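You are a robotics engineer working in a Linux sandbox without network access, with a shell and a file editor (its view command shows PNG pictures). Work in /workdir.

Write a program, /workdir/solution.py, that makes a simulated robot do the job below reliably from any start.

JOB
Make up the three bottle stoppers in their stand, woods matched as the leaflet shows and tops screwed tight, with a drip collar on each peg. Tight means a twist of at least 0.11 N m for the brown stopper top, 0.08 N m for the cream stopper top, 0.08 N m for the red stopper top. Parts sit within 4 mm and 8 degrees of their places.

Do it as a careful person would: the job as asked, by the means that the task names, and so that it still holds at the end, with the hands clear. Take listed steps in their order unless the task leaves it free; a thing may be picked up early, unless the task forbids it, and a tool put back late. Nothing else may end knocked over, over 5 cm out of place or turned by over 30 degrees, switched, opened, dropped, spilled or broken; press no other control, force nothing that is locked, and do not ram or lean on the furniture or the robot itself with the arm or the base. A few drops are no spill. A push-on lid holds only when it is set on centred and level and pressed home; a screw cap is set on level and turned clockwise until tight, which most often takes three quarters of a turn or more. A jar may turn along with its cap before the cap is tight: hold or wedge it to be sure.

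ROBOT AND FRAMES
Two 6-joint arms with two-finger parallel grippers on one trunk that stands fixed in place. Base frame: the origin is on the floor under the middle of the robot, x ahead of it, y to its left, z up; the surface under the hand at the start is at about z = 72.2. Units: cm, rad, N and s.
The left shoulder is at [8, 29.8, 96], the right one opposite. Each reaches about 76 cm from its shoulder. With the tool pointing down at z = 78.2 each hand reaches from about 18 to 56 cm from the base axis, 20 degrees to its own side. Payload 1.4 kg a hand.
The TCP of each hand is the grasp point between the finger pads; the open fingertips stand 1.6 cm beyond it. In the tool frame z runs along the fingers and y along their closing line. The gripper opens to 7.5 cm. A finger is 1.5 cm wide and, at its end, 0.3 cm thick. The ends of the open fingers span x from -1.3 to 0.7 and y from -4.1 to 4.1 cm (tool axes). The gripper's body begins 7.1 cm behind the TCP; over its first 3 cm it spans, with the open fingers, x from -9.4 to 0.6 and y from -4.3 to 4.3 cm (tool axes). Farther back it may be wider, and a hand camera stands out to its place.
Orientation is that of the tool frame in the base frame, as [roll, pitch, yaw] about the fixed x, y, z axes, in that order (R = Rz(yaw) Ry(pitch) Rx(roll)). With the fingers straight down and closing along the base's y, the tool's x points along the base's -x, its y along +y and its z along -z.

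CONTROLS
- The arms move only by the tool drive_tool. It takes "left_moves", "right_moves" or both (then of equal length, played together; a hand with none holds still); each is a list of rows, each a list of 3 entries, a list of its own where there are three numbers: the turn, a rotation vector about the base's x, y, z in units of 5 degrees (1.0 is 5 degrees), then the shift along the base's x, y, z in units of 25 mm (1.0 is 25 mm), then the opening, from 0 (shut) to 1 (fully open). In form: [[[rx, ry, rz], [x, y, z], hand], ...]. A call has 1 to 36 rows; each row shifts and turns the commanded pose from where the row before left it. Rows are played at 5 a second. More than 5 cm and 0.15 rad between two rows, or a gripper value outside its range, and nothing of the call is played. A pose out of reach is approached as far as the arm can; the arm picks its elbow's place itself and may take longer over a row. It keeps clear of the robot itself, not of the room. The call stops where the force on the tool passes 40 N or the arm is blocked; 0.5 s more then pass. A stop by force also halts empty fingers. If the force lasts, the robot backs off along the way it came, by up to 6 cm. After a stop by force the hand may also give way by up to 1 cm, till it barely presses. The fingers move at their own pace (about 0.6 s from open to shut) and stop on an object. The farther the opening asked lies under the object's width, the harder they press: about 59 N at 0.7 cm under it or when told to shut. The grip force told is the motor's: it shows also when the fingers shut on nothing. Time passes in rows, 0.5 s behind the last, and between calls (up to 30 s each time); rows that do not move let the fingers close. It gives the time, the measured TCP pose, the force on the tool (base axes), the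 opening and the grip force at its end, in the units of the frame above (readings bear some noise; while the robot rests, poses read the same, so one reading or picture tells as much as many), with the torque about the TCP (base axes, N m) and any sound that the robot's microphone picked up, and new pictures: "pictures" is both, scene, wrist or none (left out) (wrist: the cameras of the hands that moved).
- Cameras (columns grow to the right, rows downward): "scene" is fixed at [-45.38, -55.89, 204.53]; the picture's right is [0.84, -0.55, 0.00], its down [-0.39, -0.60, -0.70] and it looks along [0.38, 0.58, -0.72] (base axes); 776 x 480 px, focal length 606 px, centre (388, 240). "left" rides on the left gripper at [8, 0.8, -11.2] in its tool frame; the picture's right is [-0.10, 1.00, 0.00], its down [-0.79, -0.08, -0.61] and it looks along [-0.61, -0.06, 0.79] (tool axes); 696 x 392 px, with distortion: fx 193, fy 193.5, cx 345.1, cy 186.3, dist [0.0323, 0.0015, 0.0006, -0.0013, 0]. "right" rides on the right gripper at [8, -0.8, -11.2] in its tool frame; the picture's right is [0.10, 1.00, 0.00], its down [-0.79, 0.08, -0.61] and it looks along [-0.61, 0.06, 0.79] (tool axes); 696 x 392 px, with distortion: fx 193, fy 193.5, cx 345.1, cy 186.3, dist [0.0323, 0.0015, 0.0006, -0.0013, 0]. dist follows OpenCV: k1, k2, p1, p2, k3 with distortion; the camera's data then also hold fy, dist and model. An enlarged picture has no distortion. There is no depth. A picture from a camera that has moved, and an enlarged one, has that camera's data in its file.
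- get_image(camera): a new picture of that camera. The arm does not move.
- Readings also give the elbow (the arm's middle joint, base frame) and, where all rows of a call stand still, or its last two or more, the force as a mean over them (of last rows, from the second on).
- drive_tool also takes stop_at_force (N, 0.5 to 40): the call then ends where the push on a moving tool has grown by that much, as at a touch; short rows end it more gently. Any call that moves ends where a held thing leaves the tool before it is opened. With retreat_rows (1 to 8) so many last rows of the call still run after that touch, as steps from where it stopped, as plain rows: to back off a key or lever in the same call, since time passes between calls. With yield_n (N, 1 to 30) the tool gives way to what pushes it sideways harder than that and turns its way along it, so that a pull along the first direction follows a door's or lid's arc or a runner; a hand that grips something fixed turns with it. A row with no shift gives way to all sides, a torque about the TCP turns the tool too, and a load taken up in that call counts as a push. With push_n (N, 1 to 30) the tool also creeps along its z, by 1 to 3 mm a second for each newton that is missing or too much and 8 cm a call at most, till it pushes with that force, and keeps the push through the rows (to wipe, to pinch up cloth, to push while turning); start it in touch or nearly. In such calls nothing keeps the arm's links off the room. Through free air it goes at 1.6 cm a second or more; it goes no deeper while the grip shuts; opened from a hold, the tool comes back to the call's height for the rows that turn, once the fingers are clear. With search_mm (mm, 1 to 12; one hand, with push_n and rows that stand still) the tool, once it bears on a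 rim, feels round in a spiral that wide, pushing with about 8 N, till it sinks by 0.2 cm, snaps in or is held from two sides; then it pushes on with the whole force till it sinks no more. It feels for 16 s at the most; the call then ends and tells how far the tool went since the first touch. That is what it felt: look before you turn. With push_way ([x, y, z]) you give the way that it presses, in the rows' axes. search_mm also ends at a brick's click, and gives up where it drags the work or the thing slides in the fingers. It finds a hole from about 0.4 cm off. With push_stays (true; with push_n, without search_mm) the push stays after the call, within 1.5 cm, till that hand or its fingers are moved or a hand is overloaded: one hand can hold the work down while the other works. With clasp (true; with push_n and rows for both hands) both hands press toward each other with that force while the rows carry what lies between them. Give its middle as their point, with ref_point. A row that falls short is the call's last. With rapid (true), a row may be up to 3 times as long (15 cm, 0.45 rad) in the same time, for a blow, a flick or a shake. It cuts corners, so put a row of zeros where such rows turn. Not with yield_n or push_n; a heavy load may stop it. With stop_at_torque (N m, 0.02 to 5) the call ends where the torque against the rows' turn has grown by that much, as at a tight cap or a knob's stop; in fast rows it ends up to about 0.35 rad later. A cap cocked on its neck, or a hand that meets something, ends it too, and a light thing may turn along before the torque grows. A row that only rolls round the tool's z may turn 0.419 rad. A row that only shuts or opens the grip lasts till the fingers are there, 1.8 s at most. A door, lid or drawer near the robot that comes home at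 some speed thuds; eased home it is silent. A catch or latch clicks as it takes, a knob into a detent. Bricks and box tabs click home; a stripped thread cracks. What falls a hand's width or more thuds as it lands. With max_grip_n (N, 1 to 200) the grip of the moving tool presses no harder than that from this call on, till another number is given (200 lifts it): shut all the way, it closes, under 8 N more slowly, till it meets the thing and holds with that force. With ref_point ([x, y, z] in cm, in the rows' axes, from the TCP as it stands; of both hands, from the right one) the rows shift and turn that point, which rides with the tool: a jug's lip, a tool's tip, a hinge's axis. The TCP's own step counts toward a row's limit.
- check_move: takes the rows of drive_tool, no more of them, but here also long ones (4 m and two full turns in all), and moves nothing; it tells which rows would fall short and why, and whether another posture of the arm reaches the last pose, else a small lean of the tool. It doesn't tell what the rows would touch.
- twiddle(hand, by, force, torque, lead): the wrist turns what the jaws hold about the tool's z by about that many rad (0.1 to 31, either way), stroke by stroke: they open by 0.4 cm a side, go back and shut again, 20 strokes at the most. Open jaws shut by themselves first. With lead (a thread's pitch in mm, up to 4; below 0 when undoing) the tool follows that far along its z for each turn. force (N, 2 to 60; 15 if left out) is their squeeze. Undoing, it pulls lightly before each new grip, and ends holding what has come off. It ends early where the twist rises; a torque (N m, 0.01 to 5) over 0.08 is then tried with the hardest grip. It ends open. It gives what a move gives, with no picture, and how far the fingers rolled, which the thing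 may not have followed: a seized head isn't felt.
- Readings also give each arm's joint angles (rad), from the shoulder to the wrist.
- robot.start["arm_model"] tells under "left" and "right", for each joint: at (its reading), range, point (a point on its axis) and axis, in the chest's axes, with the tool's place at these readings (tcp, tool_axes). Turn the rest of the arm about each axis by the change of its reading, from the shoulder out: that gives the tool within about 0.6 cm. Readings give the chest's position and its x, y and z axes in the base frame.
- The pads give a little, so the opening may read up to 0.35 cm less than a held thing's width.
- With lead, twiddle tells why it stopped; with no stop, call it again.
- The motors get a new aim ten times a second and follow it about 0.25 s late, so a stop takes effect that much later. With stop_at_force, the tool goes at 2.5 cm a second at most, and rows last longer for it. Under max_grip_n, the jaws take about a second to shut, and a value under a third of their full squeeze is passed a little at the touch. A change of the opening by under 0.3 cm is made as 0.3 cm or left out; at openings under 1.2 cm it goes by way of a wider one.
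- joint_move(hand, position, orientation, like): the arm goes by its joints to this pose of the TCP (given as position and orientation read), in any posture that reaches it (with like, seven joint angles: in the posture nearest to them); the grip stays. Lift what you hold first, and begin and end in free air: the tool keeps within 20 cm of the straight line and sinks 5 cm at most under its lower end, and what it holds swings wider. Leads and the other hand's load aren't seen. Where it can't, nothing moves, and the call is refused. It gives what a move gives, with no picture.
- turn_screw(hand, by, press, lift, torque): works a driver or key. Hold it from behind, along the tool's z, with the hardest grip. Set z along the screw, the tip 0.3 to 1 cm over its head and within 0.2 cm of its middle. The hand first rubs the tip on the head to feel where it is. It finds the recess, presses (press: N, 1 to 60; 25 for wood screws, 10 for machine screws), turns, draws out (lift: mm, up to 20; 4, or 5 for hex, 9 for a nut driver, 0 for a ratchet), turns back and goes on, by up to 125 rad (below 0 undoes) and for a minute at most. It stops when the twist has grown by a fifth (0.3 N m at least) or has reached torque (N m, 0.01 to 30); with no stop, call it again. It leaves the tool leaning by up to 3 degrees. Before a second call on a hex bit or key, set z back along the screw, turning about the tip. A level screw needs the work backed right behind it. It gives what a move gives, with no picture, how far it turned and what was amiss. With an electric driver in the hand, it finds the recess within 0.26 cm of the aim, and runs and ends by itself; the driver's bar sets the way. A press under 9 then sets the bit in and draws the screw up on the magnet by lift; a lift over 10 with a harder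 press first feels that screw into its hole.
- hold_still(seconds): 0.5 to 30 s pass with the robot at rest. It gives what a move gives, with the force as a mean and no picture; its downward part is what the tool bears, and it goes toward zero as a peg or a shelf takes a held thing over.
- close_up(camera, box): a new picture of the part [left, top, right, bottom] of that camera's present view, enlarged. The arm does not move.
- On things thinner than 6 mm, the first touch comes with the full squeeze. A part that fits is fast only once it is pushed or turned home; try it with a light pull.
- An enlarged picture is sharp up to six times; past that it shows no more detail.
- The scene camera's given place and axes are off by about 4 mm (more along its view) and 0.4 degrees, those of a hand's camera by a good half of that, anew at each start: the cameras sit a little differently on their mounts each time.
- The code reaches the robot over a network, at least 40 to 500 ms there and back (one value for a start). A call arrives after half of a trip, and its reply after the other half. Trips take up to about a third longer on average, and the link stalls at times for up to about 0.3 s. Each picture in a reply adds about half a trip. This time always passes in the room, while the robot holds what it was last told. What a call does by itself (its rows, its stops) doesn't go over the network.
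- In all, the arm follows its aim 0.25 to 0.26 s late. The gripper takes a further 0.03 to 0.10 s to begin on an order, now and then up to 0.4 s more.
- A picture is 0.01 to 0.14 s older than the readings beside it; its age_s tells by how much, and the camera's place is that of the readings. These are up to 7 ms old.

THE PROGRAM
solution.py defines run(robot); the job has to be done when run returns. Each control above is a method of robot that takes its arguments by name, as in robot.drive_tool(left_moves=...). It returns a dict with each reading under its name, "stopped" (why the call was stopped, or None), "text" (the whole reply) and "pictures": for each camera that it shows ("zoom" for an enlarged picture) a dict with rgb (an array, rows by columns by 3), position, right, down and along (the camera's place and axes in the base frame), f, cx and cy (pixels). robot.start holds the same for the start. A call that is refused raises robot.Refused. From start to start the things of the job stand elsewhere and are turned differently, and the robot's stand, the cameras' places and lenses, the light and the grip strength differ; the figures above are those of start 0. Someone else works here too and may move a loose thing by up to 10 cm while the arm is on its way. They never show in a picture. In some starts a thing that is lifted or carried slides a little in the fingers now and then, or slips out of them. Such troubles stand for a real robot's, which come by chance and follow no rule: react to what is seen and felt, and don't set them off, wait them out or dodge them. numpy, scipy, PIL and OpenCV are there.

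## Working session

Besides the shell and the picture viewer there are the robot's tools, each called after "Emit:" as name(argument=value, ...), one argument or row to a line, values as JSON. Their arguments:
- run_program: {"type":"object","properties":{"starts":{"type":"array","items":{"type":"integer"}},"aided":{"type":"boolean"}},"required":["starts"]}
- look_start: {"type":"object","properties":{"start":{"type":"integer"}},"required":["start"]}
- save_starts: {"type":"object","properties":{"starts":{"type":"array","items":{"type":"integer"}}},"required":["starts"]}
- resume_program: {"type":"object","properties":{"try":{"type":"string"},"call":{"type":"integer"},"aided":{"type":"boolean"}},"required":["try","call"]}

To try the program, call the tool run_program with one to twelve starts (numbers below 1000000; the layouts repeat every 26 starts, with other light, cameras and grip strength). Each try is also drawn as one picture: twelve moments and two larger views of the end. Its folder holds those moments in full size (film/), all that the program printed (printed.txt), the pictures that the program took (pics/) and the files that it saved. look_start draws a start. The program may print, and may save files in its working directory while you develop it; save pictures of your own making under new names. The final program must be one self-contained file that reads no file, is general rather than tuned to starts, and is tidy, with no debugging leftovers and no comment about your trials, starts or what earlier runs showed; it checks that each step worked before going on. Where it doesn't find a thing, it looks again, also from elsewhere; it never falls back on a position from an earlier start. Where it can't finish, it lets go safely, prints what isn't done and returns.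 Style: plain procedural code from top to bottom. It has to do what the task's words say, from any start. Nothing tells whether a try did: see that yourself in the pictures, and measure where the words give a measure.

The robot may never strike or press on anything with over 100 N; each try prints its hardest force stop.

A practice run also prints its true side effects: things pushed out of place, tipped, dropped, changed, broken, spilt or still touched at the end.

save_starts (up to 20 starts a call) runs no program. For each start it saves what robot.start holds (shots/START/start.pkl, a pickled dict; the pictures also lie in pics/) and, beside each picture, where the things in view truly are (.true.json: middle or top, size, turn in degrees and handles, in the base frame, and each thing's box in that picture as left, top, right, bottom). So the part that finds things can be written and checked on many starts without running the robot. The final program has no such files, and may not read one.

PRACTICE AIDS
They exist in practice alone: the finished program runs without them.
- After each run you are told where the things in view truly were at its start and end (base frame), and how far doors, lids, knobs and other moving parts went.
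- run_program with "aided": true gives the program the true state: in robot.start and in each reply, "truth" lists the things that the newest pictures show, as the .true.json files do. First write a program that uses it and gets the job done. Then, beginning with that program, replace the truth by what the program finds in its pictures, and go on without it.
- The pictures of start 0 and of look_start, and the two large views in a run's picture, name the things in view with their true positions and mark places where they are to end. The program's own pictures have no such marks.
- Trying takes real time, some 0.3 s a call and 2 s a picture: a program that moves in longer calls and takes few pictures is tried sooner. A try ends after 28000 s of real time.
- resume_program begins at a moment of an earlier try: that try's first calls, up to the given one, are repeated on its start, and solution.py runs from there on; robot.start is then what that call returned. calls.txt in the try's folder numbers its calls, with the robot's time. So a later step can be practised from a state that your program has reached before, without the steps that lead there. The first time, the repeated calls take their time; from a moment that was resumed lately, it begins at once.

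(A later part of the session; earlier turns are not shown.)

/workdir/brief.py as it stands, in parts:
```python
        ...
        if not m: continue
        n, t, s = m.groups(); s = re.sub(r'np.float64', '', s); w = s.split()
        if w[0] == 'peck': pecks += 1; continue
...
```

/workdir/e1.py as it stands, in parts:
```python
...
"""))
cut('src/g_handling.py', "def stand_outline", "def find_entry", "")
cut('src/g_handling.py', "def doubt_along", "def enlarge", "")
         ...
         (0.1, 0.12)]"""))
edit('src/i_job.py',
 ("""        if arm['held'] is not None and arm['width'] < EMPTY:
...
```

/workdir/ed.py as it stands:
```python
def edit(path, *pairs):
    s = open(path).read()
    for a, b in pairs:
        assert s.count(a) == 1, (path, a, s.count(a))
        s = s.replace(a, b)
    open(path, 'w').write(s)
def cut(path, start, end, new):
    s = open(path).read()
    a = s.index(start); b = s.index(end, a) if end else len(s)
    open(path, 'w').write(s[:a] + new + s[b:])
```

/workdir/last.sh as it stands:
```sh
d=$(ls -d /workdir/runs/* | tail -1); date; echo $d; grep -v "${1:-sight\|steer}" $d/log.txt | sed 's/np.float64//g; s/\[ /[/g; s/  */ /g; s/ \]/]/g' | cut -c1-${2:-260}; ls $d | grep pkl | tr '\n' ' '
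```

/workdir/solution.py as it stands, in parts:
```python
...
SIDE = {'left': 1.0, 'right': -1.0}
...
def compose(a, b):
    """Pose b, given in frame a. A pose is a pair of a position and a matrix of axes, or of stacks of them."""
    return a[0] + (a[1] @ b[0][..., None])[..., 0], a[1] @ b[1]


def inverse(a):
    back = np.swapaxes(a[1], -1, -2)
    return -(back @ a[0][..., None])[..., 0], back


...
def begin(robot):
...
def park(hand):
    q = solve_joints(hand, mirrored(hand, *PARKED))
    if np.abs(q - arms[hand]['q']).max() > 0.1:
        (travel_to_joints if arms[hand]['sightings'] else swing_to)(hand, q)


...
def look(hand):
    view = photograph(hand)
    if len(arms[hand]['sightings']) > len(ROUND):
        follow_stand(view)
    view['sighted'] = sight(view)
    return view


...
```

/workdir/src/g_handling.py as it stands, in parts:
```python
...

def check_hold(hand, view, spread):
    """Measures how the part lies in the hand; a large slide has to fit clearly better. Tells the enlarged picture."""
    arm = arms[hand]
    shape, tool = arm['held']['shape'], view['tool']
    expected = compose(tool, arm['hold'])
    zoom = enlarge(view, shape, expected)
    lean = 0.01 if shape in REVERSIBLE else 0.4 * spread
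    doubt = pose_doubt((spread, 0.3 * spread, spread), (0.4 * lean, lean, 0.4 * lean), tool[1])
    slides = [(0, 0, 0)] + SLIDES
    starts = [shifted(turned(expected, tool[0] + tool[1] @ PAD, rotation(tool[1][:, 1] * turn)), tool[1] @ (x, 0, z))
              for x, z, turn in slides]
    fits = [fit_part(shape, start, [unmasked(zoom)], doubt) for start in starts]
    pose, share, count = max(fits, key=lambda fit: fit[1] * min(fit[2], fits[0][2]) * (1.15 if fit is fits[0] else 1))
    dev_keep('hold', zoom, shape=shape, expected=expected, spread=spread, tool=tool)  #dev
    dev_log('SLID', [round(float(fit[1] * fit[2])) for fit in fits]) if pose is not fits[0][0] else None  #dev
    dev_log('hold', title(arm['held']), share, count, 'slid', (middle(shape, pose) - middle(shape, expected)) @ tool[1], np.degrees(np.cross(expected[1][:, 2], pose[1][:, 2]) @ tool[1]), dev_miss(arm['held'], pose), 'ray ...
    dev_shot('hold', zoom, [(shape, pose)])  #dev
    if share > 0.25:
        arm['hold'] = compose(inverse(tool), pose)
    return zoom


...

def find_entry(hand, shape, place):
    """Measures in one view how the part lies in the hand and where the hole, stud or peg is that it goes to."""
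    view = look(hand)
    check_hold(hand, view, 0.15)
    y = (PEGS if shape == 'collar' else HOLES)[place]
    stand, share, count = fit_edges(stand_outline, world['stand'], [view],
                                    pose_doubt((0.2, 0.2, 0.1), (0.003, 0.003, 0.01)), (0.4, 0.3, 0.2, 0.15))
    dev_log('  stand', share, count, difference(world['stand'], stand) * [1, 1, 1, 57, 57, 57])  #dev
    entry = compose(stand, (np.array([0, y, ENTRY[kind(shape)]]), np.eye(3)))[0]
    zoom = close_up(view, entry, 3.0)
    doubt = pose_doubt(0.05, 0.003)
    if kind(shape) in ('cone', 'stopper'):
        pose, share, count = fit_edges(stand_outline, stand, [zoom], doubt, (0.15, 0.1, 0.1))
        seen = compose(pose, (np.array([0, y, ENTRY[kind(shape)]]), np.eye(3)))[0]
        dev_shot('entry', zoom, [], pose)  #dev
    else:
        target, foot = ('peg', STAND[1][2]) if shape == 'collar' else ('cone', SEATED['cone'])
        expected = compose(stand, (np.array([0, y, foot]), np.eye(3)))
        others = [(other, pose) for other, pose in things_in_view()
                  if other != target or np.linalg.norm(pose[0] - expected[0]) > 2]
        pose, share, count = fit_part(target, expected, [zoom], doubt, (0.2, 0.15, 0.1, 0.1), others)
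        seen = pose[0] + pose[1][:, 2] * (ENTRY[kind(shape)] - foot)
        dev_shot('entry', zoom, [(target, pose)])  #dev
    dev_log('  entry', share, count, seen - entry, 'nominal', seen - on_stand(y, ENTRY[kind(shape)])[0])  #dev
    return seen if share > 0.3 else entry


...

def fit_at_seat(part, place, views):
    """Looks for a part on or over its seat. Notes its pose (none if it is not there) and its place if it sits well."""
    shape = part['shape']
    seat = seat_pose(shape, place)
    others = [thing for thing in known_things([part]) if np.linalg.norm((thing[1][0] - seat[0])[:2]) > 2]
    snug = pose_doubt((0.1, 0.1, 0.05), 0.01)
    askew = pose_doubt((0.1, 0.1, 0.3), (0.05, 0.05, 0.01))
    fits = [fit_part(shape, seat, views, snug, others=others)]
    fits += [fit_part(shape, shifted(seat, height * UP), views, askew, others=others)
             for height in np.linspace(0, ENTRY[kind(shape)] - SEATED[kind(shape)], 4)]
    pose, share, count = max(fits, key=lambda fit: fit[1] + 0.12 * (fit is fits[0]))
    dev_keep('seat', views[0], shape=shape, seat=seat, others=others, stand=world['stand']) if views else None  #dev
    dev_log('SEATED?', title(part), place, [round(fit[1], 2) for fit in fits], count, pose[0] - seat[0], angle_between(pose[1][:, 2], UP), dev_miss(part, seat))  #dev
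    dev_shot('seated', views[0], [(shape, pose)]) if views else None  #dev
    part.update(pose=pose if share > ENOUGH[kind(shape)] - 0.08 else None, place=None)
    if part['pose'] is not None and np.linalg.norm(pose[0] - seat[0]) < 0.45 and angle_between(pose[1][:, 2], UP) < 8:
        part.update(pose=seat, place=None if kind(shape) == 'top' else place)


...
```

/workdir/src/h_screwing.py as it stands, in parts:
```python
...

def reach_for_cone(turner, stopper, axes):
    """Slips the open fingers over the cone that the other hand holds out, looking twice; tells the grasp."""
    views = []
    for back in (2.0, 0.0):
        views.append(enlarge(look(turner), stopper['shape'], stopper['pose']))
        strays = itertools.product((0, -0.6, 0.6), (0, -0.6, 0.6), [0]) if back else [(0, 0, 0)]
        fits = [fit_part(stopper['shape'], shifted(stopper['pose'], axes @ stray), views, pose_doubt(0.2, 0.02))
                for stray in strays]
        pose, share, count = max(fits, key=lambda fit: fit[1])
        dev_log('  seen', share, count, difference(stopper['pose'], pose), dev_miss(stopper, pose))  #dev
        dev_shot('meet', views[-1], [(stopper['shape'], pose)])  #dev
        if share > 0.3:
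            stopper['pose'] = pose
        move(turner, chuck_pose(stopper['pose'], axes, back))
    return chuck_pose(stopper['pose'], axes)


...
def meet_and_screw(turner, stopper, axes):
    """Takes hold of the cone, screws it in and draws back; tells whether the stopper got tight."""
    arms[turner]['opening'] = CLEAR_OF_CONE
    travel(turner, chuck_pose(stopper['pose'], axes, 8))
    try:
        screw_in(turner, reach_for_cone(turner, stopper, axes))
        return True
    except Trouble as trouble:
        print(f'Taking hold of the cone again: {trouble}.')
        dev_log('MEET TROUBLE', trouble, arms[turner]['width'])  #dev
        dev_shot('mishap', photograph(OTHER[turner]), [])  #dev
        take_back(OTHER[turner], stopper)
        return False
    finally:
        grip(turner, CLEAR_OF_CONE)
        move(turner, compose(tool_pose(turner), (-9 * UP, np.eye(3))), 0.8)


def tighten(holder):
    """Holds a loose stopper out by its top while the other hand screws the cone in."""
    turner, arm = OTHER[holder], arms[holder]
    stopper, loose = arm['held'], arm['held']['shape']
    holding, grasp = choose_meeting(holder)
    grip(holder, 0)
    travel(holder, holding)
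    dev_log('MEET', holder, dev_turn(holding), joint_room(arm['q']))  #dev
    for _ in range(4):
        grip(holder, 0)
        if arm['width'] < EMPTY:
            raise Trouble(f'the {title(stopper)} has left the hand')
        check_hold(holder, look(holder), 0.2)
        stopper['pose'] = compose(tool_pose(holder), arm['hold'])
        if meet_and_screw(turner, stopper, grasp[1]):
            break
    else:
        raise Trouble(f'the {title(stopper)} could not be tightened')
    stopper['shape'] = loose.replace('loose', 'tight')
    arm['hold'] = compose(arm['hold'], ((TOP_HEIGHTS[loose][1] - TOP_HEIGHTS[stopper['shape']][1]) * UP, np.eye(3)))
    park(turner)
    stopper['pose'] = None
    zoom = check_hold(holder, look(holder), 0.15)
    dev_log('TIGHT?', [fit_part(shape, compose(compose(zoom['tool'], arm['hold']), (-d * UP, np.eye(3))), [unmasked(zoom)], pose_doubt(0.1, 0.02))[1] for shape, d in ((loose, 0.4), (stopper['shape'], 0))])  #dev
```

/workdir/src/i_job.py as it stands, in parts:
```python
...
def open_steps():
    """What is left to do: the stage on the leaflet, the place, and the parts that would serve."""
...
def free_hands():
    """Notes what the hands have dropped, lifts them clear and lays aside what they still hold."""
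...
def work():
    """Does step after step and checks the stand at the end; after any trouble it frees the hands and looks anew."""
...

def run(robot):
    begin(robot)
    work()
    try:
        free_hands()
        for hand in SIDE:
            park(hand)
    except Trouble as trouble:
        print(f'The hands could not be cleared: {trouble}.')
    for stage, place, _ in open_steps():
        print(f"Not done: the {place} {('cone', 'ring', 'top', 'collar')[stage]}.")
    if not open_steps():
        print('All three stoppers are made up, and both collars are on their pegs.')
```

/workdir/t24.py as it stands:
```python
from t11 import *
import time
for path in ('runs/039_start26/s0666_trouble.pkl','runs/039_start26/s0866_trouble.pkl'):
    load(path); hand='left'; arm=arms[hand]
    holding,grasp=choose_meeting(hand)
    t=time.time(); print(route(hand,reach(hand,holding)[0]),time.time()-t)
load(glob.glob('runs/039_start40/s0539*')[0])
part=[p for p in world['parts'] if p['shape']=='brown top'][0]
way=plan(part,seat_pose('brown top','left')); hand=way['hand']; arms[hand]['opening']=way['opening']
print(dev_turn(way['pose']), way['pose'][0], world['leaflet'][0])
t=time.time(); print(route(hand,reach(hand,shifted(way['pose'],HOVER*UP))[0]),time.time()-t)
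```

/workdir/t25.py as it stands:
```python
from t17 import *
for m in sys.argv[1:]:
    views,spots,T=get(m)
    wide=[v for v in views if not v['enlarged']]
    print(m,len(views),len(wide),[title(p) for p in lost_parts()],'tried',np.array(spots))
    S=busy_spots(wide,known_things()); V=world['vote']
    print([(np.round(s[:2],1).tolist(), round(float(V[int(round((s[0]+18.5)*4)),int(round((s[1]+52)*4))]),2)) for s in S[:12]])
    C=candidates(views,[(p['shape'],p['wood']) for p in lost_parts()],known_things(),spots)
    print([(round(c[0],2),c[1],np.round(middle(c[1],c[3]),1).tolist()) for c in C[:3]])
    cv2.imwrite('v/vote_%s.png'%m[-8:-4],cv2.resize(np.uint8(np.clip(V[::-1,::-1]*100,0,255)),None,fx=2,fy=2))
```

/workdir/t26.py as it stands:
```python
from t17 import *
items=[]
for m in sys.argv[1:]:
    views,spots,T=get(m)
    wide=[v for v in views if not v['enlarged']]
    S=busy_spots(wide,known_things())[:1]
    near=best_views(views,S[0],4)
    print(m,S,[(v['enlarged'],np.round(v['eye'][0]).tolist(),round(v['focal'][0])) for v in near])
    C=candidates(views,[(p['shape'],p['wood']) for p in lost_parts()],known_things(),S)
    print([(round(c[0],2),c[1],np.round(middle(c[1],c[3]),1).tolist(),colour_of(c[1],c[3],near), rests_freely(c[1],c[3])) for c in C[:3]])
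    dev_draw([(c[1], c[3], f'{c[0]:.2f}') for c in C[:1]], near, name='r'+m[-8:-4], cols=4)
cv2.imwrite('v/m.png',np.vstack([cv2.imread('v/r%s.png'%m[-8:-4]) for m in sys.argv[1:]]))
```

```bash
cd /workdir && python - <<'E'
from ed import *
import re
s=open('src/g_handling.py').read()
def within(s,name,f):
    a=s.index('def '+name+'('); b=s.find('\ndef ',a+1); b=len(s) if b<0 else b
    return s[:a]+f(s[a:b])+s[b:]
for n in ('check_hold','find_entry','fit_at_seat'): s=within(s,n,lambda t:re.sub(r'\bcount\b','_',t))
open('src/g_handling.py','w').write(s)
s=open('src/h_screwing.py').read()
s=within(s,'reach_for_cone',lambda t:re.sub(r'\bcount\b','_',t))
open('src/h_screwing.py','w').write(s)
edit('src/g_handling.py',(" a large slide has to fit clearly better. Tells the enlarged picture.\"\"\""," a large slide or turn has to fit clearly better.\"\"\""),
("""        arm['hold'] = compose(inverse(tool), pose)
    return zoom
""","""        arm['hold'] = compose(inverse(tool), pose)
"""))
cut('src/h_screwing.py',"    zoom = check_hold(holder, look(holder), 0.15)",None,"    check_hold(holder, look(holder), 0.15)\n")
cut('src/i_job.py','def run(robot):',None,'''def finish():
    """Lets go of whatever is still held, parks both arms and tells how the job stands."""
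    for _ in range(3):
        try:
            free_hands()
            for hand in SIDE:
                park(hand)
            break
        except Trouble as trouble:
            print(f'The hands are not clear yet: {trouble}.')
    for stage, place, _ in open_steps():
        print(f"Not done: the {place} {('cone', 'ring', 'top', 'collar')[stage]}.")
    if not open_steps():
        print('All three stoppers are made up and tight, and both collars are on their pegs.')


def run(robot):
    begin(robot)
    work()
    finish()
''')
edit('src/i_job.py',("        except Trouble as trouble:\n            troubles, in_order","        except (Trouble, np.linalg.LinAlgError) as trouble:\n            troubles, in_order"))
E
python build.py --final; grep -n "dev\b\|dev_" solution.py | head; python build.py; export OMP_NUM_THREADS=1; python t26.py runs/039_start26/m0096.pkl runs/039_start28/m0083.pkl 2>&1 | sed 's/np.float64//g' | cut -c1-200; python t24.py 2>&1 | grep route;  python t25.py runs/039_start28/m0083.pkl | cut -c1-200
```

```text
unused ['CONE_BANDS', '_', 'distance_table', 'hole_edges', 'outline_table']
runs/039_start26/m0096.pkl [array([  2.75, -35.25,   1.4 ])] [(True, [-3.0, -21.0, 29.0], 1006), (True, [-17.0, -8.0, 22.0], 1161), (True, [-22.0, -27.0, 22.0], 904), (True, [-22.0, 11.0, 22.0], 430)]
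[((0.21), 'collar', [3.5, -36.4, 0.9], array([ 0.82,  0.28, -0.59], dtype=float32), np.True_)]
runs/039_start28/m0083.pkl [array([-11.25, -17.5 ,   1.4 ])] [(True, [-19.0, -22.0, 26.0], 586), (True, [-7.0, -43.0, 29.0], 539), (True, [-5.0, -22.0, 29.0], 567), (False, [-14.0, -12.0, 31.0], 193)]
[((0.19), 'brown top', [-10.2, -15.6, 1.7], array([ 0.34,  0.25, -0.73], dtype=float32), np.True_), ((-0.16), 'brown top', [-10.6, -15.8, 2.1], array([ 0.32,  0.25, -0.7 ], dtype=float32), np.True_), 
  route left 0.21 1.28 [np.float64(1.2839157553527198), np.float64(12.547483940392889)]
  route right 0.73 0.31 [np.float64(3.8460189066201034), np.float64(0.7495382634988763)]
runs/039_start28/m0083.pkl 53 27 ['brown top'] tried [[-18.5  41.5   0.2]]
[([-11.2, -17.5], 2.53), ([-18.5, -44.0], 1.45), ([-18.5, 41.5], 1.41), ([0.8, 37.8], 1.22), ([-14.2, -43.5], 1.15), ([7.8, 32.8], 0.98), ([17.5, -46.2], 0.76), ([13.8, -46.0], 0.73), ([-16.5, 29.0], 
[]
```

Emit:
run_program(
  starts=[52,55,56,58,59,60,61,62,63,65],
)

```text
start 52: the program ran to its end; ended at 1177 s after 862 calls; force stops 0; side effects: none; picture: runs/040_start52/film.png
truly, at the start (base frame, cm): steel stopper cone middle [54.1, 33.6, 77.3], turned -18.0 degrees; cream spacer ring middle [44.3, 46.9, 74.2], turned -46.0 degrees; steel stopper cone middle [40.3, 36.2, 77.3], turned -43.0 degrees; red spacer ring middle [29.1, 31.7, 74.2], turned 33.0 degrees; steel stopper cone middle [35.2, 28.2, 77.3], turned 175.0 degrees; brown spacer ring middle [46.9, 40.3, 74.2], turned -141.0 degrees; wide drip collar middle [32.8, -7.1, 74.4], turned 80.0 degrees; wide drip collar middle [45.7, -27.2, 74.4], turned -5.0 degrees; brown stopper top middle [61.3, 18.2, 73.9], turned 68.0 degrees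; cream stopper top middle [56.6, -8.5, 75.1], turned 32.0 degrees; red stopper top middle [31.0, 4.0, 75.2], turned 62.0 degrees; stopper parts board middle [42.5, 9.0, 74.8], turned -90.0 degrees; walnut stopper stand middle [48.5, 9.0, 76.7], turned -90.0 degrees
truly, at the end (base frame, cm): steel stopper cone middle [48.6, 8.9, 77.7], turned -12.0 degrees; cream spacer ring middle [48.5, 14.7, 79.8], turned -114.0 degrees; steel stopper cone middle [48.6, 3.2, 77.7], turned 44.0 degrees; red spacer ring middle [48.6, 9.0, 79.8], turned -37.0 degrees; steel stopper cone middle [48.5, 14.7, 77.7], turned 12.0 degrees; brown spacer ring middle [48.6, 3.2, 79.8], turned 42.0 degrees; wide drip collar middle [48.5, 19.9, 78.6], turned 129.0 degrees; wide drip collar middle [48.6, -2.0, 78.6], turned 125.0 degrees; brown stopper top middle [48.5, 14.7, 82.8], turned -95.0 degrees; cream stopper top middle [48.6, 8.9, 83.0], turned -136.0 degrees; red stopper top middle [48.6, 3.2, 82.4], turned 59.0 degrees
Trying again: the red top is not where it was.
All three stoppers are made up and tight, and both collars are on their pegs.

start 55: the program ran to its end; ended at 1156 s after 859 calls; force stops 0; side effects: none; picture: runs/040_start55/film.png
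truly, at the start (base frame, cm): steel stopper cone middle [62.4, 18.7, 73.4], turned 82.0 degrees; cream spacer ring middle [30.7, 24.7, 74.2], turned 98.0 degrees; steel stopper cone middle [53.5, 22.1, 77.3], turned -158.0 degrees; red spacer ring middle [54.6, 28.5, 74.2], turned -124.0 degrees; steel stopper cone middle [50.8, 36.6, 77.3], turned 9.0 degrees; brown spacer ring middle [29.0, 33.2, 74.2], turned 90.0 degrees; wide drip collar middle [42.9, -28.9, 74.4], turned 0.0 degrees; wide drip collar middle [54.9, -31.9, 74.4], turned -17.0 degrees; brown stopper top middle [34.5, -21.9, 75.1], turned 136.0 degrees; cream stopper top middle [34.7, 0.0, 75.1], turned -10.0 degrees; red stopper top middle [56.8, -2.8, 75.2], turned 93.0 degrees; stopper parts board middle [42.5, -1.0, 74.8], turned -90.0 degrees; walnut stopper stand middle [48.5, -1.0, 76.7], turned -90.0 degrees; stopper set leaflet middle [74.1, -13.9, 85.5], turned -85.0 degrees
truly, at the end (base frame, cm): steel stopper cone middle [48.5, 4.7, 77.7], turned 14.0 degrees; cream spacer ring middle [48.6, 4.8, 79.8], turned 151.0 degrees; steel stopper cone middle [48.5, -1.1, 77.7], turned -116.0 degrees; red spacer ring middle [48.5, -1.0, 79.8], turned 70.0 degrees; steel stopper cone middle [48.5, -6.9, 77.7], turned 124.0 degrees; brown spacer ring middle [48.6, -6.9, 79.8], turned 35.0 degrees; wide drip collar middle [48.5, -12.0, 78.6], turned -39.0 degrees; wide drip collar middle [48.5, 9.9, 78.6], turned -98.0 degrees; brown stopper top middle [48.5, 4.7, 82.8], turned 133.0 degrees; cream stopper top middle [48.5, -1.1, 83.0], turned -16.0 degrees; red stopper top middle [48.5, -6.9, 82.4], turned 97.0 degrees
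All three stoppers are made up and tight, and both collars are on their pegs.

start 56: the program ran to its end; ended at 1210 s after 855 calls; force stops 0; side effects: none; picture: runs/040_start56/film.png
truly, at the start (base frame, cm): steel stopper cone middle [40.9, 37.9, 77.3], turned -173.0 degrees; cream spacer ring middle [51.9, 32.9, 74.2], turned -179.0 degrees; steel stopper cone middle [29.2, 29.8, 77.3], turned 137.0 degrees; red spacer ring middle [31.0, 20.5, 74.2], turned -167.0 degrees; steel stopper cone middle [36.9, 27.8, 77.3], turned 86.0 degrees; brown spacer ring middle [58.0, 23.6, 74.2], turned -59.0 degrees; wide drip collar middle [27.6, -20.5, 74.4], turned -160.0 degrees; wide drip collar middle [44.8, -40.2, 74.4], turned -47.0 degrees; brown stopper top middle [46.7, -19.7, 75.1], turned -94.0 degrees; cream stopper top middle [30.7, -38.6, 75.1], turned 155.0 degrees; red stopper top middle [54.9, -25.9, 75.2], turned 100.0 degrees; stopper parts board middle [42.5, -1.0, 74.8], turned -90.0 degrees; walnut stopper stand middle [48.5, -1.0, 76.7], turned -90.0 degrees
truly, at the end (base frame, cm): steel stopper cone middle [48.4, -1.1, 77.7], turned 53.0 degrees; cream spacer ring middle [48.4, 4.7, 79.8], turned 163.0 degrees; steel stopper cone middle [48.4, 4.7, 77.7], turned -168.0 degrees; red spacer ring middle [48.4, -1.1, 79.8], turned 167.0 degrees; steel stopper cone middle [48.4, -6.8, 77.7], turned 65.0 degrees; brown spacer ring middle [48.5, -6.8, 79.8], turned 135.0 degrees; wide drip collar middle [48.4, -12.0, 78.6], turned 59.0 degrees; wide drip collar middle [48.2, 9.8, 78.6], turned 171.0 degrees; brown stopper top middle [48.4, 4.7, 82.8], turned -163.0 degrees; cream stopper top middle [48.4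, -1.1, 83.0], turned -135.0 degrees; red stopper top middle [48.4, -6.8, 82.4], turned 148.0 degrees
Trying again: the cream top is not where it was.
All three stoppers are made up and tight, and both collars are on their pegs.

start 58: the program ran to its end; ended at 1273 s after 822 calls; force stops 0; side effects: none; picture: runs/040_start58/film.png
truly, at the start (base frame, cm): steel stopper cone middle [33.1, 25.8, 77.3], turned -177.0 degrees; cream spacer ring middle [63.2, 18.3, 74.2], turned -79.0 degrees; steel stopper cone middle [55.3, 36.0, 77.3], turned -142.0 degrees; red spacer ring middle [44.4, 25.7, 74.2], turned -2.0 degrees; steel stopper cone middle [45.3, 30.5, 77.3], turned -68.0 degrees; brown spacer ring middle [53.4, 26.4, 74.2], turned -165.0 degrees; wide drip collar middle [56.6, -23.4, 74.4], turned 108.0 degrees; wide drip collar middle [35.0, -26.7, 74.4], turned 47.0 degrees; brown stopper top middle [37.3, -7.0, 75.1], turned 93.0 degrees; cream stopper top middle [34.6, -18.5, 75.1], turned -118.0 degrees; red stopper top middle [41.0, 4.3, 75.2], turned 78.0 degrees; stopper parts board middle [47.5, -1.0, 74.8], turned -90.0 degrees; walnut stopper stand middle [53.5, -1.0, 76.7], turned -90.0 degrees
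truly, at the end (base frame, cm): steel stopper cone middle [53.6, 4.8, 77.7], turned -159.0 degrees; cream spacer ring middle [53.5, 4.8, 79.8], turned 139.0 degrees; steel stopper cone middle [53.5, -6.8, 77.7], turned -92.0 degrees; red spacer ring middle [53.6, -1.0, 79.8], turned -2.0 degrees; steel stopper cone middle [53.5, -1.0, 77.7], turned -59.0 degrees; brown spacer ring middle [53.6, -6.8, 79.8], turned 132.0 degrees; wide drip collar middle [53.5, 9.8, 78.6], turned 159.0 degrees; wide drip collar middle [53.6, -12.0, 78.6], turned 147.0 degrees; brown stopper top middle [53.6, 4.8, 82.8], turned -100.0 degrees; cream stopper top middle [53.5, -1.0, 83.0], turned 177.0 degrees; red stopper top middle [53.5, -6.8, 82.4], turned -14.0 degrees
Taking hold of the cone again: the right arm was stopped: stopped in row 6 (right hand): the held thing left the tool; the commanded pose is now the measured one.
All three stoppers are made up and tight, and both collars are on their pegs.

start 59: the program ran to its end; ended at 1106 s after 861 calls; force stops 0; side effects: none; picture: runs/040_start59/film.png
truly, at the start (base frame, cm): steel stopper cone middle [31.4, 27.1, 77.3], turned 143.0 degrees; cream spacer ring middle [34.3, 32.5, 74.2], turned 46.0 degrees; steel stopper cone middle [56.1, 33.8, 77.3], turned 8.0 degrees; red spacer ring middle [53.0, 26.4, 74.2], turned 146.0 degrees; steel stopper cone middle [29.2, 21.4, 77.3], turned -98.0 degrees; brown spacer ring middle [51.5, 37.1, 74.2], turned 77.0 degrees; wide drip collar middle [42.6, -34.7, 74.4], turned -14.0 degrees; wide drip collar middle [37.1, -3.1, 74.4], turned -172.0 degrees; brown stopper top middle [53.1, -24.7, 75.1], turned -16.0 degrees; cream stopper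 top middle [27.9, -21.8, 75.1], turned -37.0 degrees; red stopper top middle [29.2, -11.9, 75.2], turned -51.0 degrees; stopper parts board middle [42.5, -1.0, 74.8], turned -90.0 degrees; walnut stopper stand middle [48.5, -1.0, 76.7], turned -90.0 degrees
truly, at the end (base frame, cm): steel stopper cone middle [48.6, 4.8, 77.7], turned 115.0 degrees; cream spacer ring middle [48.5, 4.8, 79.8], turned -137.0 degrees; steel stopper cone middle [48.5, -6.8, 77.7], turned 75.0 degrees; red spacer ring middle [48.5, -0.9, 79.8], turned 24.0 degrees; steel stopper cone middle [48.5, -1.0, 77.7], turned -146.0 degrees; brown spacer ring middle [48.5, -6.7, 79.8], turned -107.0 degrees; wide drip collar middle [48.5, 9.9, 78.6], turned 86.0 degrees; wide drip collar middle [48.5, -11.9, 78.6], turned 48.0 degrees; brown stopper top middle [48.6, 4.8, 82.8], turned -151.0 degrees; cream stopper top middle [48.5, -1.0, 83.0], turned -3.0 degrees; red stopper top middle [48.5, -6.8, 82.4], turned -75.0 degrees
All three stoppers are made up and tight, and both collars are on their pegs.

start 60: the program ran to its end; ended at 1079 s after 801 calls; force stops 0; side effects: none; picture: runs/040_start60/film.png
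truly, at the start (base frame, cm): steel stopper cone middle [34.5, 26.7, 77.3], turned 3.0 degrees; cream spacer ring middle [40.8, 31.3, 74.2], turned -113.0 degrees; steel stopper cone middle [60.9, 16.7, 77.3], turned 139.0 degrees; red spacer ring middle [56.5, 32.2, 74.2], turned 112.0 degrees; steel stopper cone middle [51.3, 32.8, 77.3], turned -104.0 degrees; brown spacer ring middle [33.2, 18.7, 74.2], turned 144.0 degrees; wide drip collar middle [34.1, -20.8, 74.4], turned 75.0 degrees; wide drip collar middle [51.5, -42.6, 74.4], turned 7.0 degrees; brown stopper top middle [40.5, -4.7, 75.1], turned -130.0 degrees; cream stopper top middle [42.2, -20.4, 75.1], turned 99.0 degrees; red stopper top middle [42.1, -40.2, 75.2], turned 39.0 degrees; stopper parts board middle [47.5, -6.0, 74.8], turned -90.0 degrees; walnut stopper stand middle [53.5, -6.0, 76.7], turned -90.0 degrees
truly, at the end (base frame, cm): steel stopper cone middle [53.5, -6.0, 77.7], turned -145.0 degrees; cream spacer ring middle [53.6, -0.2, 79.8], turned 145.0 degrees; steel stopper cone middle [53.6, -0.2, 77.7], turned -94.0 degrees; red spacer ring middle [53.6, -5.9, 79.8], turned -143.0 degrees; steel stopper cone middle [53.6, -11.9, 77.7], turned -55.0 degrees; brown spacer ring middle [53.7, -11.8, 79.8], turned 65.0 degrees; wide drip collar middle [53.6, -16.9, 78.6], turned -98.0 degrees; wide drip collar middle [53.5, 4.9, 78.6], turned -83.0 degrees; brown stopper top middle [53.6, -0.2, 82.8], turned 159.0 degrees; cream stopper top middle [53.5, -6.0, 83.0], turned -133.0 degrees; red stopper top middle [53.6, -11.9, 82.4], turned 68.0 degrees; plywood offcut middle [-14.8, 60.0, 74.9], turned 3.0 degrees
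All three stoppers are made up and tight, and both collars are on their pegs.

start 61: the program ran to its end; ended at 1042 s after 803 calls; force stops 0; side effects: none; picture: runs/040_start61/film.png
truly, at the start (base frame, cm): steel stopper cone middle [35.6, 19.0, 77.3], turned -140.0 degrees; cream spacer ring middle [60.6, 30.0, 74.2], turned 152.0 degrees; steel stopper cone middle [60.4, 21.7, 77.3], turned 42.0 degrees; red spacer ring middle [51.4, 37.7, 74.2], turned 116.0 degrees; steel stopper cone middle [39.7, 35.9, 77.3], turned -35.0 degrees; brown spacer ring middle [45.9, 33.0, 74.2], turned 35.0 degrees; wide drip collar middle [39.6, -4.5, 74.4], turned -111.0 degrees; wide drip collar middle [33.4, -32.6, 74.4], turned -46.0 degrees; brown stopper top middle [58.4, -19.7, 75.1], turned 90.0 degrees; cream stopper top middle [43.7, -14.1, 75.1], turned 23.0 degrees; red stopper top middle [34.8, -12.4, 75.2], turned -11.0 degrees; stopper parts board middle [47.5, -1.0, 74.8], turned -90.0 degrees; walnut stopper stand middle [53.5, -1.0, 76.7], turned -90.0 degrees
truly, at the end (base frame, cm): steel stopper cone middle [54.0, -1.4, 77.7], turned -168.0 degrees; cream spacer ring middle [53.9, 4.4, 79.8], turned 135.0 degrees; steel stopper cone middle [54.0, -7.2, 77.7], turned 52.0 degrees; red spacer ring middle [53.9, -1.4, 79.8], turned -153.0 degrees; steel stopper cone middle [53.9, 4.4, 77.7], turned -100.0 degrees; brown spacer ring middle [54.1, -7.2, 79.8], turned 179.0 degrees; wide drip collar middle [54.0, -12.4, 78.6], turned -40.0 degrees; wide drip collar middle [53.8, 9.4, 78.6], turned -68.0 degrees; brown stopper top middle [53.9, 4.4, 82.8], turned 83.0 degrees; cream stopper top middle [54.0, -1.4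, 83.0], turned 159.0 degrees; red stopper top middle [54.0, -7.2, 82.4], turned -1.0 degrees
Trying again: the brown top is not where it was.
All three stoppers are made up and tight, and both collars are on their pegs.

start 62: the program ran to its end; ended at 1067 s after 873 calls; force stops 0; side effects: none; picture: runs/040_start62/film.png
truly, at the start (base frame, cm): steel stopper cone middle [28.0, 20.0, 77.3], turned -74.0 degrees; cream spacer ring middle [29.4, 30.0, 74.2], turned 1.0 degrees; steel stopper cone middle [63.5, 18.2, 73.4], turned -93.0 degrees; red spacer ring middle [38.1, 32.4, 74.2], turned 146.0 degrees; steel stopper cone middle [45.4, 30.8, 77.3], turned -51.0 degrees; brown spacer ring middle [42.9, 22.9, 74.2], turned 162.0 degrees; wide drip collar middle [59.2, -23.5, 74.2], turned 34.0 degrees; wide drip collar middle [32.3, -43.6, 74.4], turned 135.0 degrees; brown stopper top middle [28.5, -10.3, 75.1], turned 44.0 degrees; cream stopper top middle [33.2, -26.4, 75.1], turned -22.0 degrees; red stopper top middle [41.6, -24.3, 75.2], turned -126.0 degrees; stopper parts board middle [42.5, -6.0, 74.8], turned -90.0 degrees; walnut stopper stand middle [48.5, -6.0, 76.7], turned -90.0 degrees
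truly, at the end (base frame, cm): steel stopper cone middle [48.6, -6.0, 77.7], turned -126.0 degrees; cream spacer ring middle [48.7, -0.2, 79.8], turned -28.0 degrees; steel stopper cone middle [48.6, -0.2, 77.7], turned -34.0 degrees; red spacer ring middle [48.7, -6.0, 79.8], turned -63.0 degrees; steel stopper cone middle [48.6, -11.8, 77.7], turned -22.0 degrees; brown spacer ring middle [48.7, -11.9, 79.8], turned 92.0 degrees; wide drip collar middle [48.7, 4.9, 78.6], turned 10.0 degrees; wide drip collar middle [48.6, -16.9, 78.6], turned 136.0 degrees; brown stopper top middle [48.6, -0.2, 82.8], turned -164.0 degrees; cream stopper top middle [48.6, -6.0, 83.0], turned 165.0 degrees; red stopper top middle [48.6, -11.8, 82.4], turned -126.0 degrees
Trying again: the fingers did not close on the brown ring.
All three stoppers are made up and tight, and both collars are on their pegs.

start 63: the program ran to its end; ended at 1169 s after 809 calls; force stops 0; side effects: none; picture: runs/040_start63/film.png
truly, at the start (base frame, cm): steel stopper cone middle [33.2, 37.7, 77.3], turned 63.0 degrees; cream spacer ring middle [47.4, 42.0, 74.2], turned -144.0 degrees; steel stopper cone middle [61.1, 32.5, 77.3], turned 172.0 degrees; red spacer ring middle [59.4, 39.5, 74.2], turned -176.0 degrees; steel stopper cone middle [39.6, 41.0, 77.3], turned -41.0 degrees; brown spacer ring middle [48.9, 34.5, 74.2], turned 48.0 degrees; wide drip collar middle [37.0, -28.2, 74.4], turned 165.0 degrees; wide drip collar middle [35.6, -20.8, 74.4], turned 12.0 degrees; brown stopper top middle [58.8, -14.6, 75.1], turned 103.0 degrees; cream stopper top middle [40.8, -1.8, 75.1], turned 108.0 degrees; red stopper top middle [33.5, 7.0, 75.2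], turned 146.0 degrees; stopper parts board middle [47.5, 4.0, 74.8], turned -90.0 degrees; walnut stopper stand middle [53.5, 4.0, 76.7], turned -90.0 degrees
truly, at the end (base frame, cm): steel stopper cone middle [53.6, 9.6, 77.7], turned 66.0 degrees; cream spacer ring middle [53.7, 9.7, 79.8], turned 33.0 degrees; steel stopper cone middle [53.9, -1.9, 77.7], turned -119.0 degrees; red spacer ring middle [53.8, 3.9, 79.8], turned 13.0 degrees; steel stopper cone middle [53.8, 3.9, 77.7], turned -123.0 degrees; brown spacer ring middle [53.9, -1.8, 79.8], turned -9.0 degrees; wide drip collar middle [53.5, 14.8, 78.6], turned 127.0 degrees; wide drip collar middle [54.0, -7.1, 78.6], turned 134.0 degrees; brown stopper top middle [53.6, 9.6, 82.8], turned -115.0 degrees; cream stopper top middle [53.8, 3.9, 83.0], turned 166.0 degrees; red stopper top middle [53.9, -1.9, 82.4], turned 150.0 degrees
All three stoppers are made up and tight, and both collars are on their pegs.

start 65: the program ran to its end; ended at 1170 s after 855 calls; force stops 0; side effects: none; picture: runs/040_start65/film.png
truly, at the start (base frame, cm): steel stopper cone middle [41.6, 23.4, 77.3], turned -37.0 degrees; cream spacer ring middle [46.5, 39.2, 74.2], turned -34.0 degrees; steel stopper cone middle [63.3, 39.4, 77.3], turned 112.0 degrees; red spacer ring middle [45.3, 31.9, 74.2], turned -161.0 degrees; steel stopper cone middle [62.4, 30.9, 77.3], turned 127.0 degrees; brown spacer ring middle [36.3, 28.6, 74.2], turned 106.0 degrees; wide drip collar middle [41.9, -1.7, 74.4], turned -120.0 degrees; wide drip collar middle [57.0, -30.9, 74.4], turned -156.0 degrees; brown stopper top middle [37.5, -31.9, 75.1], turned -164.0 degrees; cream stopper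 top middle [37.8, -23.3, 75.1], turned 76.0 degrees; red stopper top middle [42.0, -15.1, 75.2], turned -74.0 degrees
truly, at the end (base frame, cm): steel stopper cone middle [53.9, 9.6, 77.7], turned -25.0 degrees; cream spacer ring middle [54.0, 9.6, 79.8], turned -175.0 degrees; steel stopper cone middle [54.1, 3.7, 77.7], turned -169.0 degrees; red spacer ring middle [54.1, 3.8, 79.8], turned -42.0 degrees; steel stopper cone middle [54.2, -2.0, 77.7], turned -174.0 degrees; brown spacer ring middle [54.3, -1.9, 79.8], turned -34.0 degrees; wide drip collar middle [54.4, -7.1, 78.6], turned -98.0 degrees; wide drip collar middle [53.7, 14.6, 78.6], turned 165.0 degrees; brown stopper top middle [53.9, 9.6, 82.8], turned 173.0 degrees; cream stopper top middle [54.1, 3.7, 83.0], turned -12.0 degrees; red stopper top middle [54.2, -2.0, 82.4], turned -73.0 degrees
Trying again: the red ring is not where it was.
All three stoppers are made up and tight, and both collars are on their pegs.
```

```bash
cd /workdir; python brief.py 040 | sed 's/ L p1//g; s/ R p1//g; s/runs.040_start//' | cut -c1-600; for s in 61 63 65; do echo == $s; grep "STEP\|  stand \|STAND" runs/040_start$s/log.txt | sed 's/\[ */[/g; s/  */ /g' | awk '/STEP/{printf "\n%s %s %s %s:",$1,$5,$6,$7; next} /STAND/{printf " <%s>",$0; next} {gsub(/[\[\]]/,""); printf " (%s %s %s)",$6,$7,$11}'; echo; done
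```

```text
== 52 861 1171s | 114:r.stecon | 145:m.stecon | 176:l.stecon | 207:r.brorin | 239:m.redrin | 270:l.crerin | 301:r.redtop L [!!305 red top is not where it was] | 330:m.cretop R(3.64) R(3.64) put L p3 p1 | 495:l.brotop L(3.01) put p1 | 636:r.redtop L p2 p1 | 768:l.redcol | 799:r.redcol
== 55 858 1151s | 124:r.stecon | 157:m.stecon | 188:l.stecon L(3.72) put | 241:r.brorin | 272:m.redrin | 304:l.crerin | 335:l.brotop p1 | 456:m.cretop L(3.2) put L p2 p1 | 611:r.redtop R(2.29) p2 p1 | 741:l.redcol R(3.01) put | 794:r.redcol
== 56 854 1204s | 105:r.stecon | 136:m.stecon | 168:l.stecon | 199:r.brorin L p2 | 239:m.redrin L(2.68) p4 | 300:l.crerin | 333:l.brotop R(3.27) R(2.89) p1 p1 | 459:m.cretop R(3.64) [!!463 cream top is not where it was] | 476:r.redtop p1 | 597:m.cretop R(5.41) put p1 | 738:l.redcol R(3.02) put | 791:r.redcol
== 58 821 1266s | 116:r.stecon | 147:m.stecon | 179:l.stecon | 211:r.brorin | 242:m.redrin | 273:l.crerin | 305:m.cretop p1 | 428:r.redtop R p2 p1 | 556:l.brotop [!!648 MEET right arm in row 6 (right hand): held thing left tool; commanded pose ] p1 | 703:l.redcol R(3.24) put | 758:r.redcol
== 59 860 1099s | 108:r.stecon | 139:m.stecon | 172:l.stecon | 204:r.brorin | 236:m.redrin L p2 | 275:l.crerin | 306:l.brotop R(3.09) put p1 | 449:m.cretop L(3.15) put p1 | 591:r.redtop R p4 p1 | 741:l.redcol R(3.01) put | 794:r.redcol
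== 60 800 1073s | 108:r.stecon | 140:m.stecon | 171:l.stecon | 206:m.redrin | 237:r.brorin | 270:l.crerin | 303:m.cretop R p1 | 425:r.redtop R p2 p1 | 553:l.brotop p1 | 677:l.redcol R(3.31) put | 733:r.redcol
== 61 802 1037s | 107:r.stecon | 142:m.stecon | 174:l.stecon | 205:r.brorin | 236:m.redrin | 270:l.crerin | 301:l.brotop R(3.27) put [!!323 brown top is not where it was] | 337:m.cretop p1 | 455:r.redtop R p2 p1 | 586:l.brotop p1 | 709:r.redcol | 741:l.redcol
== 62 872 1060s | 100:r.stecon | 131:m.stecon | 163:l.stecon L(3.97) put | 217:r.brorin L [!!226 fingers did not close on brown ring] | 261:m.redrin | 293:l.crerin | 324:r.brorin L p7 | 418:l.brotop p1 | 540:m.cretop p1 | 656:r.redtop p1 | 777:l.redcol | 811:r.redcol
== 63 808 1163s | 107:r.stecon | 142:m.stecon | 173:l.stecon | 204:r.brorin | 236:m.redrin | 267:l.crerin | 299:l.brotop R(3.17) put p1 | 442:m.cretop L(3.64) put p1 | 585:r.redtop R p2 p1 | 714:r.redcol | 745:l.redcol
== 65 854 1164s | 108:r.stecon | 143:m.stecon | 175:l.stecon | 208:r.brorin | 239:m.redrin L [!!243 red ring is not where it was] | 274:l.crerin | 306:m.redrin | 339:l.brotop R p2 p1 | 467:m.cretop L(3.39) put p1 | 609:r.redtop p1 | 731:l.redcol R(3.24) put | 784:r.redcol
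== 61

[107 right steel cone: (0.01 0.01 0.16) (0. 0.02 0.13) <[141 172s] STAND [6.45 -0.41 0. ] 0.69 0.74 111 []>
[142 middle steel cone: (0.05 -0.03 0.15) (0.06 -0.02 0.05)
[174 left steel cone: (-0.03 -0.12 -0.34) (-0.03 -0.05 -0.24)
[205 right brown ring: (0. -0.05 0.1) (-0.02 -0.03 0.12)
[236 middle red ring: (0.1 -0.01 0.2) (0.07 0.04 0.22)
[270 left cream ring: (0.04 -0.04 0.06) (0.04 0.02 0.07)
[301 left brown top:
[337 middle cream top: (-0.05 0.17 -0.14) (-0.08 0.2 -0.22) (0.06 0.09 -0.15) (0.04 0.06 -0.08)
[455 right red top: (-0.01 -0. -0.05) (0.03 -0.03 -0.11) (0.03 0.06 -0.08) (0.01 0.08 -0.1)
[586 left brown top: (0.09 0.03 0.35) (0.07 0.05 0.3) (0.03 -0.08 0.15) (-0.02 -0.12 0.03)
[709 right red collar: (-0.05 0.08 0.17) (-0.07 0.09 0.25)
[741 left red collar: (-0.03 -0.22 -0.07) (-0.06 -0.16 -0.18)
== 63

[107 right steel cone: (0.04 0.02 0.1) (0.07 0.02 0.03)
[142 middle steel cone: (0.32 -0.32 0.71) (0.26 -0.28 0.76)
[173 left steel cone: (0.31 -0.25 1.) (0.3 -0.27 0.99)
[204 right brown ring: <[219 292s] STAND [6.29 -0.12 -0. ] 1.16 0.8 99 []> (0.03 -0.01 0.03) (0.04 0.08 0.09)
[236 middle red ring: (0.05 -0.07 0.05) (0.02 -0.04 0.07)
[267 left cream ring: (0.03 -0.07 -0.12) (-0.02 -0.14 -0.12)
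[299 left brown top: (0.05 0.08 0.17) (0.06 -0. 0.16) (-0.04 -0.15 -0.02) (-0.03 -0.12 0.01)
[442 middle cream top: (0.05 0.1 -0.34) (0.06 0.09 -0.34) (0.1 0.05 0.01) (0.06 0.04 -0.02)
[585 right red top: (-0.01 0.08 0.26) (0. -0.05 0.2) (0.02 0.22 0.09) (0.03 0.12 -0.03)
[714 right red collar: (0.12 -0.07 -0.13) (0.04 -0.04 0.02)
[745 left red collar: (-0.05 -0.05 -0.24) (-0.09 -0.09 -0.43)
== 65

[108 right steel cone: (0.06 0.04 0.12) (0.08 0.08 -0.02) <[142 187s] STAND [6.6 -0.22 -0. ] 1.56 0.77 163 []>
[143 middle steel cone: (0.04 0.03 -0.04) (0.04 0.05 -0.03)
[175 left steel cone: (-0.04 -0.14 0.02) (-0.03 -0.14 0.03)
[208 right brown ring: (-0.01 0.08 0.17) (0.04 0.1 0.19)
[239 middle red ring:
[274 left cream ring: (0.02 -0.13 -0.06) (-0.01 -0.14 -0.02)
[306 middle red ring: (-0.02 -0.19 -0.13) (-0.03 -0.17 -0.14)
[339 left brown top: (-0.09 0. -0.37) (-0.04 -0.05 -0.17) (0.02 0.02 -0.27) (0.14 0.01 -0.05)
[467 middle cream top: (0.01 -0.06 -0.07) (0.01 -0.07 -0.12) (0.05 -0.02 0.1) (0.08 0.01 0.1)
[609 right red top: (-0.01 0.13 0.14) (0.02 0.15 0.05) (0.04 0.02 0.02) (0. 0.07 0.06)
[731 left red collar: (0. -0.04 -0.11) (-0.03 -0.11 -0.13)
[784 right red collar: (-0.03 0.11 0.4) (-0.01 0.09 0.3)
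```

```bash
cd /workdir && ls && wc -l solution.py src/*.py && cat build.py
```

```text
ba.py
brief.py
build.py
cands.pkl
core.py
dev.py
e1.py
e2.py
ed.py
errm.py
errm2.py
errm3.py
exp1.py
exp10.py
exp11.py
exp12.py
exp13.py
exp14.py
exp15.py
exp16.py
exp17.py
exp2.py
exp3.py
exp4.py
exp5.py
exp6.py
exp7.py
exp8.py
exp9.py
holds.pkl
ident.py
kin0.py
last.sh
lay.py
lays
lib0.py
mont.py
pics
pn.py
probeXY.pkl
runs
seg.sh
shots
solution.py
src
src_bak39
start0
t1.py
t10.py
t11.py
t12.py
t13.py
t14.py
t15.py
t16.py
t17.py
t18.py
t19.py
t2.py
t20.py
t21.py
t22.py
t23.py
t24.py
t25.py
t26.py
t3.py
t4.py
t5.py
t6.py
t7.py
t8.py
t9.py
track.pkl
track0.py
track2.pkl
truth0.py
v
vis0.py
  2504 solution.py
   399 src/a_base.py
   303 src/b_vision.py
   148 src/c_parts.py
   254 src/c_search.py
   166 src/d_motion.py
   218 src/e_looking.py
   174 src/f_planning.py
   268 src/g_handling.py
   228 src/h_screwing.py
   192 src/i_job.py
  4854 total
import sys, glob, re
final = '--final' in sys.argv
extra = [a for a in sys.argv[1:] if not a.startswith('--')]
text = '\n\n'.join(open(f).read().rstrip('\n') + '\n' for f in sorted(glob.glob('src/*.py')))
if final:
    text = ''.join(l for l in text.splitlines(True) if not l.rstrip().endswith('#dev'))
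    text = re.sub(r'\n{4,}', '\n\n\n', text)
else:
    text += '\n\n' + open('dev.py').read()
open('core.py', 'w').write(text)
for f in extra:
    text += '\n\n' + open(f).read()
open('solution.py', 'w').write(text)
compile(text, 'solution.py', 'exec')
import ast, builtins, symtable, collections
names = collections.Counter(n.name for n in ast.parse(text).body if isinstance(n, ast.FunctionDef))
for n, c in names.items():
    if c > 1: print('DUPLICATE', n)
top = symtable.symtable(text, 's', 'exec')
known = {s.get_name() for s in top.get_symbols() if s.is_assigned() or s.is_imported() or s.is_namespace()} | set(dir(builtins))
used = set()
def walk(t):
    for s in t.get_symbols():
        if s.is_global() and s.is_referenced():
            used.add(s.get_name())
            if s.get_name() not in known: print('UNDEFINED', s.get_name(), 'in', t.get_name())
        if t is not top and s.is_local() and s.get_name() in names and not t.get_name().startswith('dev'): print('shadows', s.get_name(), 'in', t.get_name())
    for c in t.get_children(): walk(c)
walk(top)
if final: print('unused', sorted(n for n in known - set(dir(builtins)) - used if n != 'run'))
```

```bash
cd /workdir && export OMP_NUM_THREADS=1 && cat seg.sh && sh seg.sh 040_start65 118 143 'peck\|  at\|home\|force' 220
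```

```text
# seg.sh RUN FROM TO [grep pattern] [width]
awk -v a=$2 -v b=$3 '{n=substr($1,2)+0; if (n>=a && n<=b) print}' runs/$1/log.txt | grep -v "stops so far: [0-9]*$" | grep "${4:-.}" | sed 's/np.float64//g; s/\[ /[/g; s/  */ /g; s/ \]/]/g; s/^\[\([0-9]*\) [0-9]*s\]/\1/; s/0\././g' | cut -c1-${5:-170}
132 peck 0 from [-.14 .02 .6]
133 at [.01 -.07 -.93]
134 home [-.06 .04 -3.46] .34
135 home [-.08 -. -3.46] .34
136 home [.07 -.13 -3.49] .31
```

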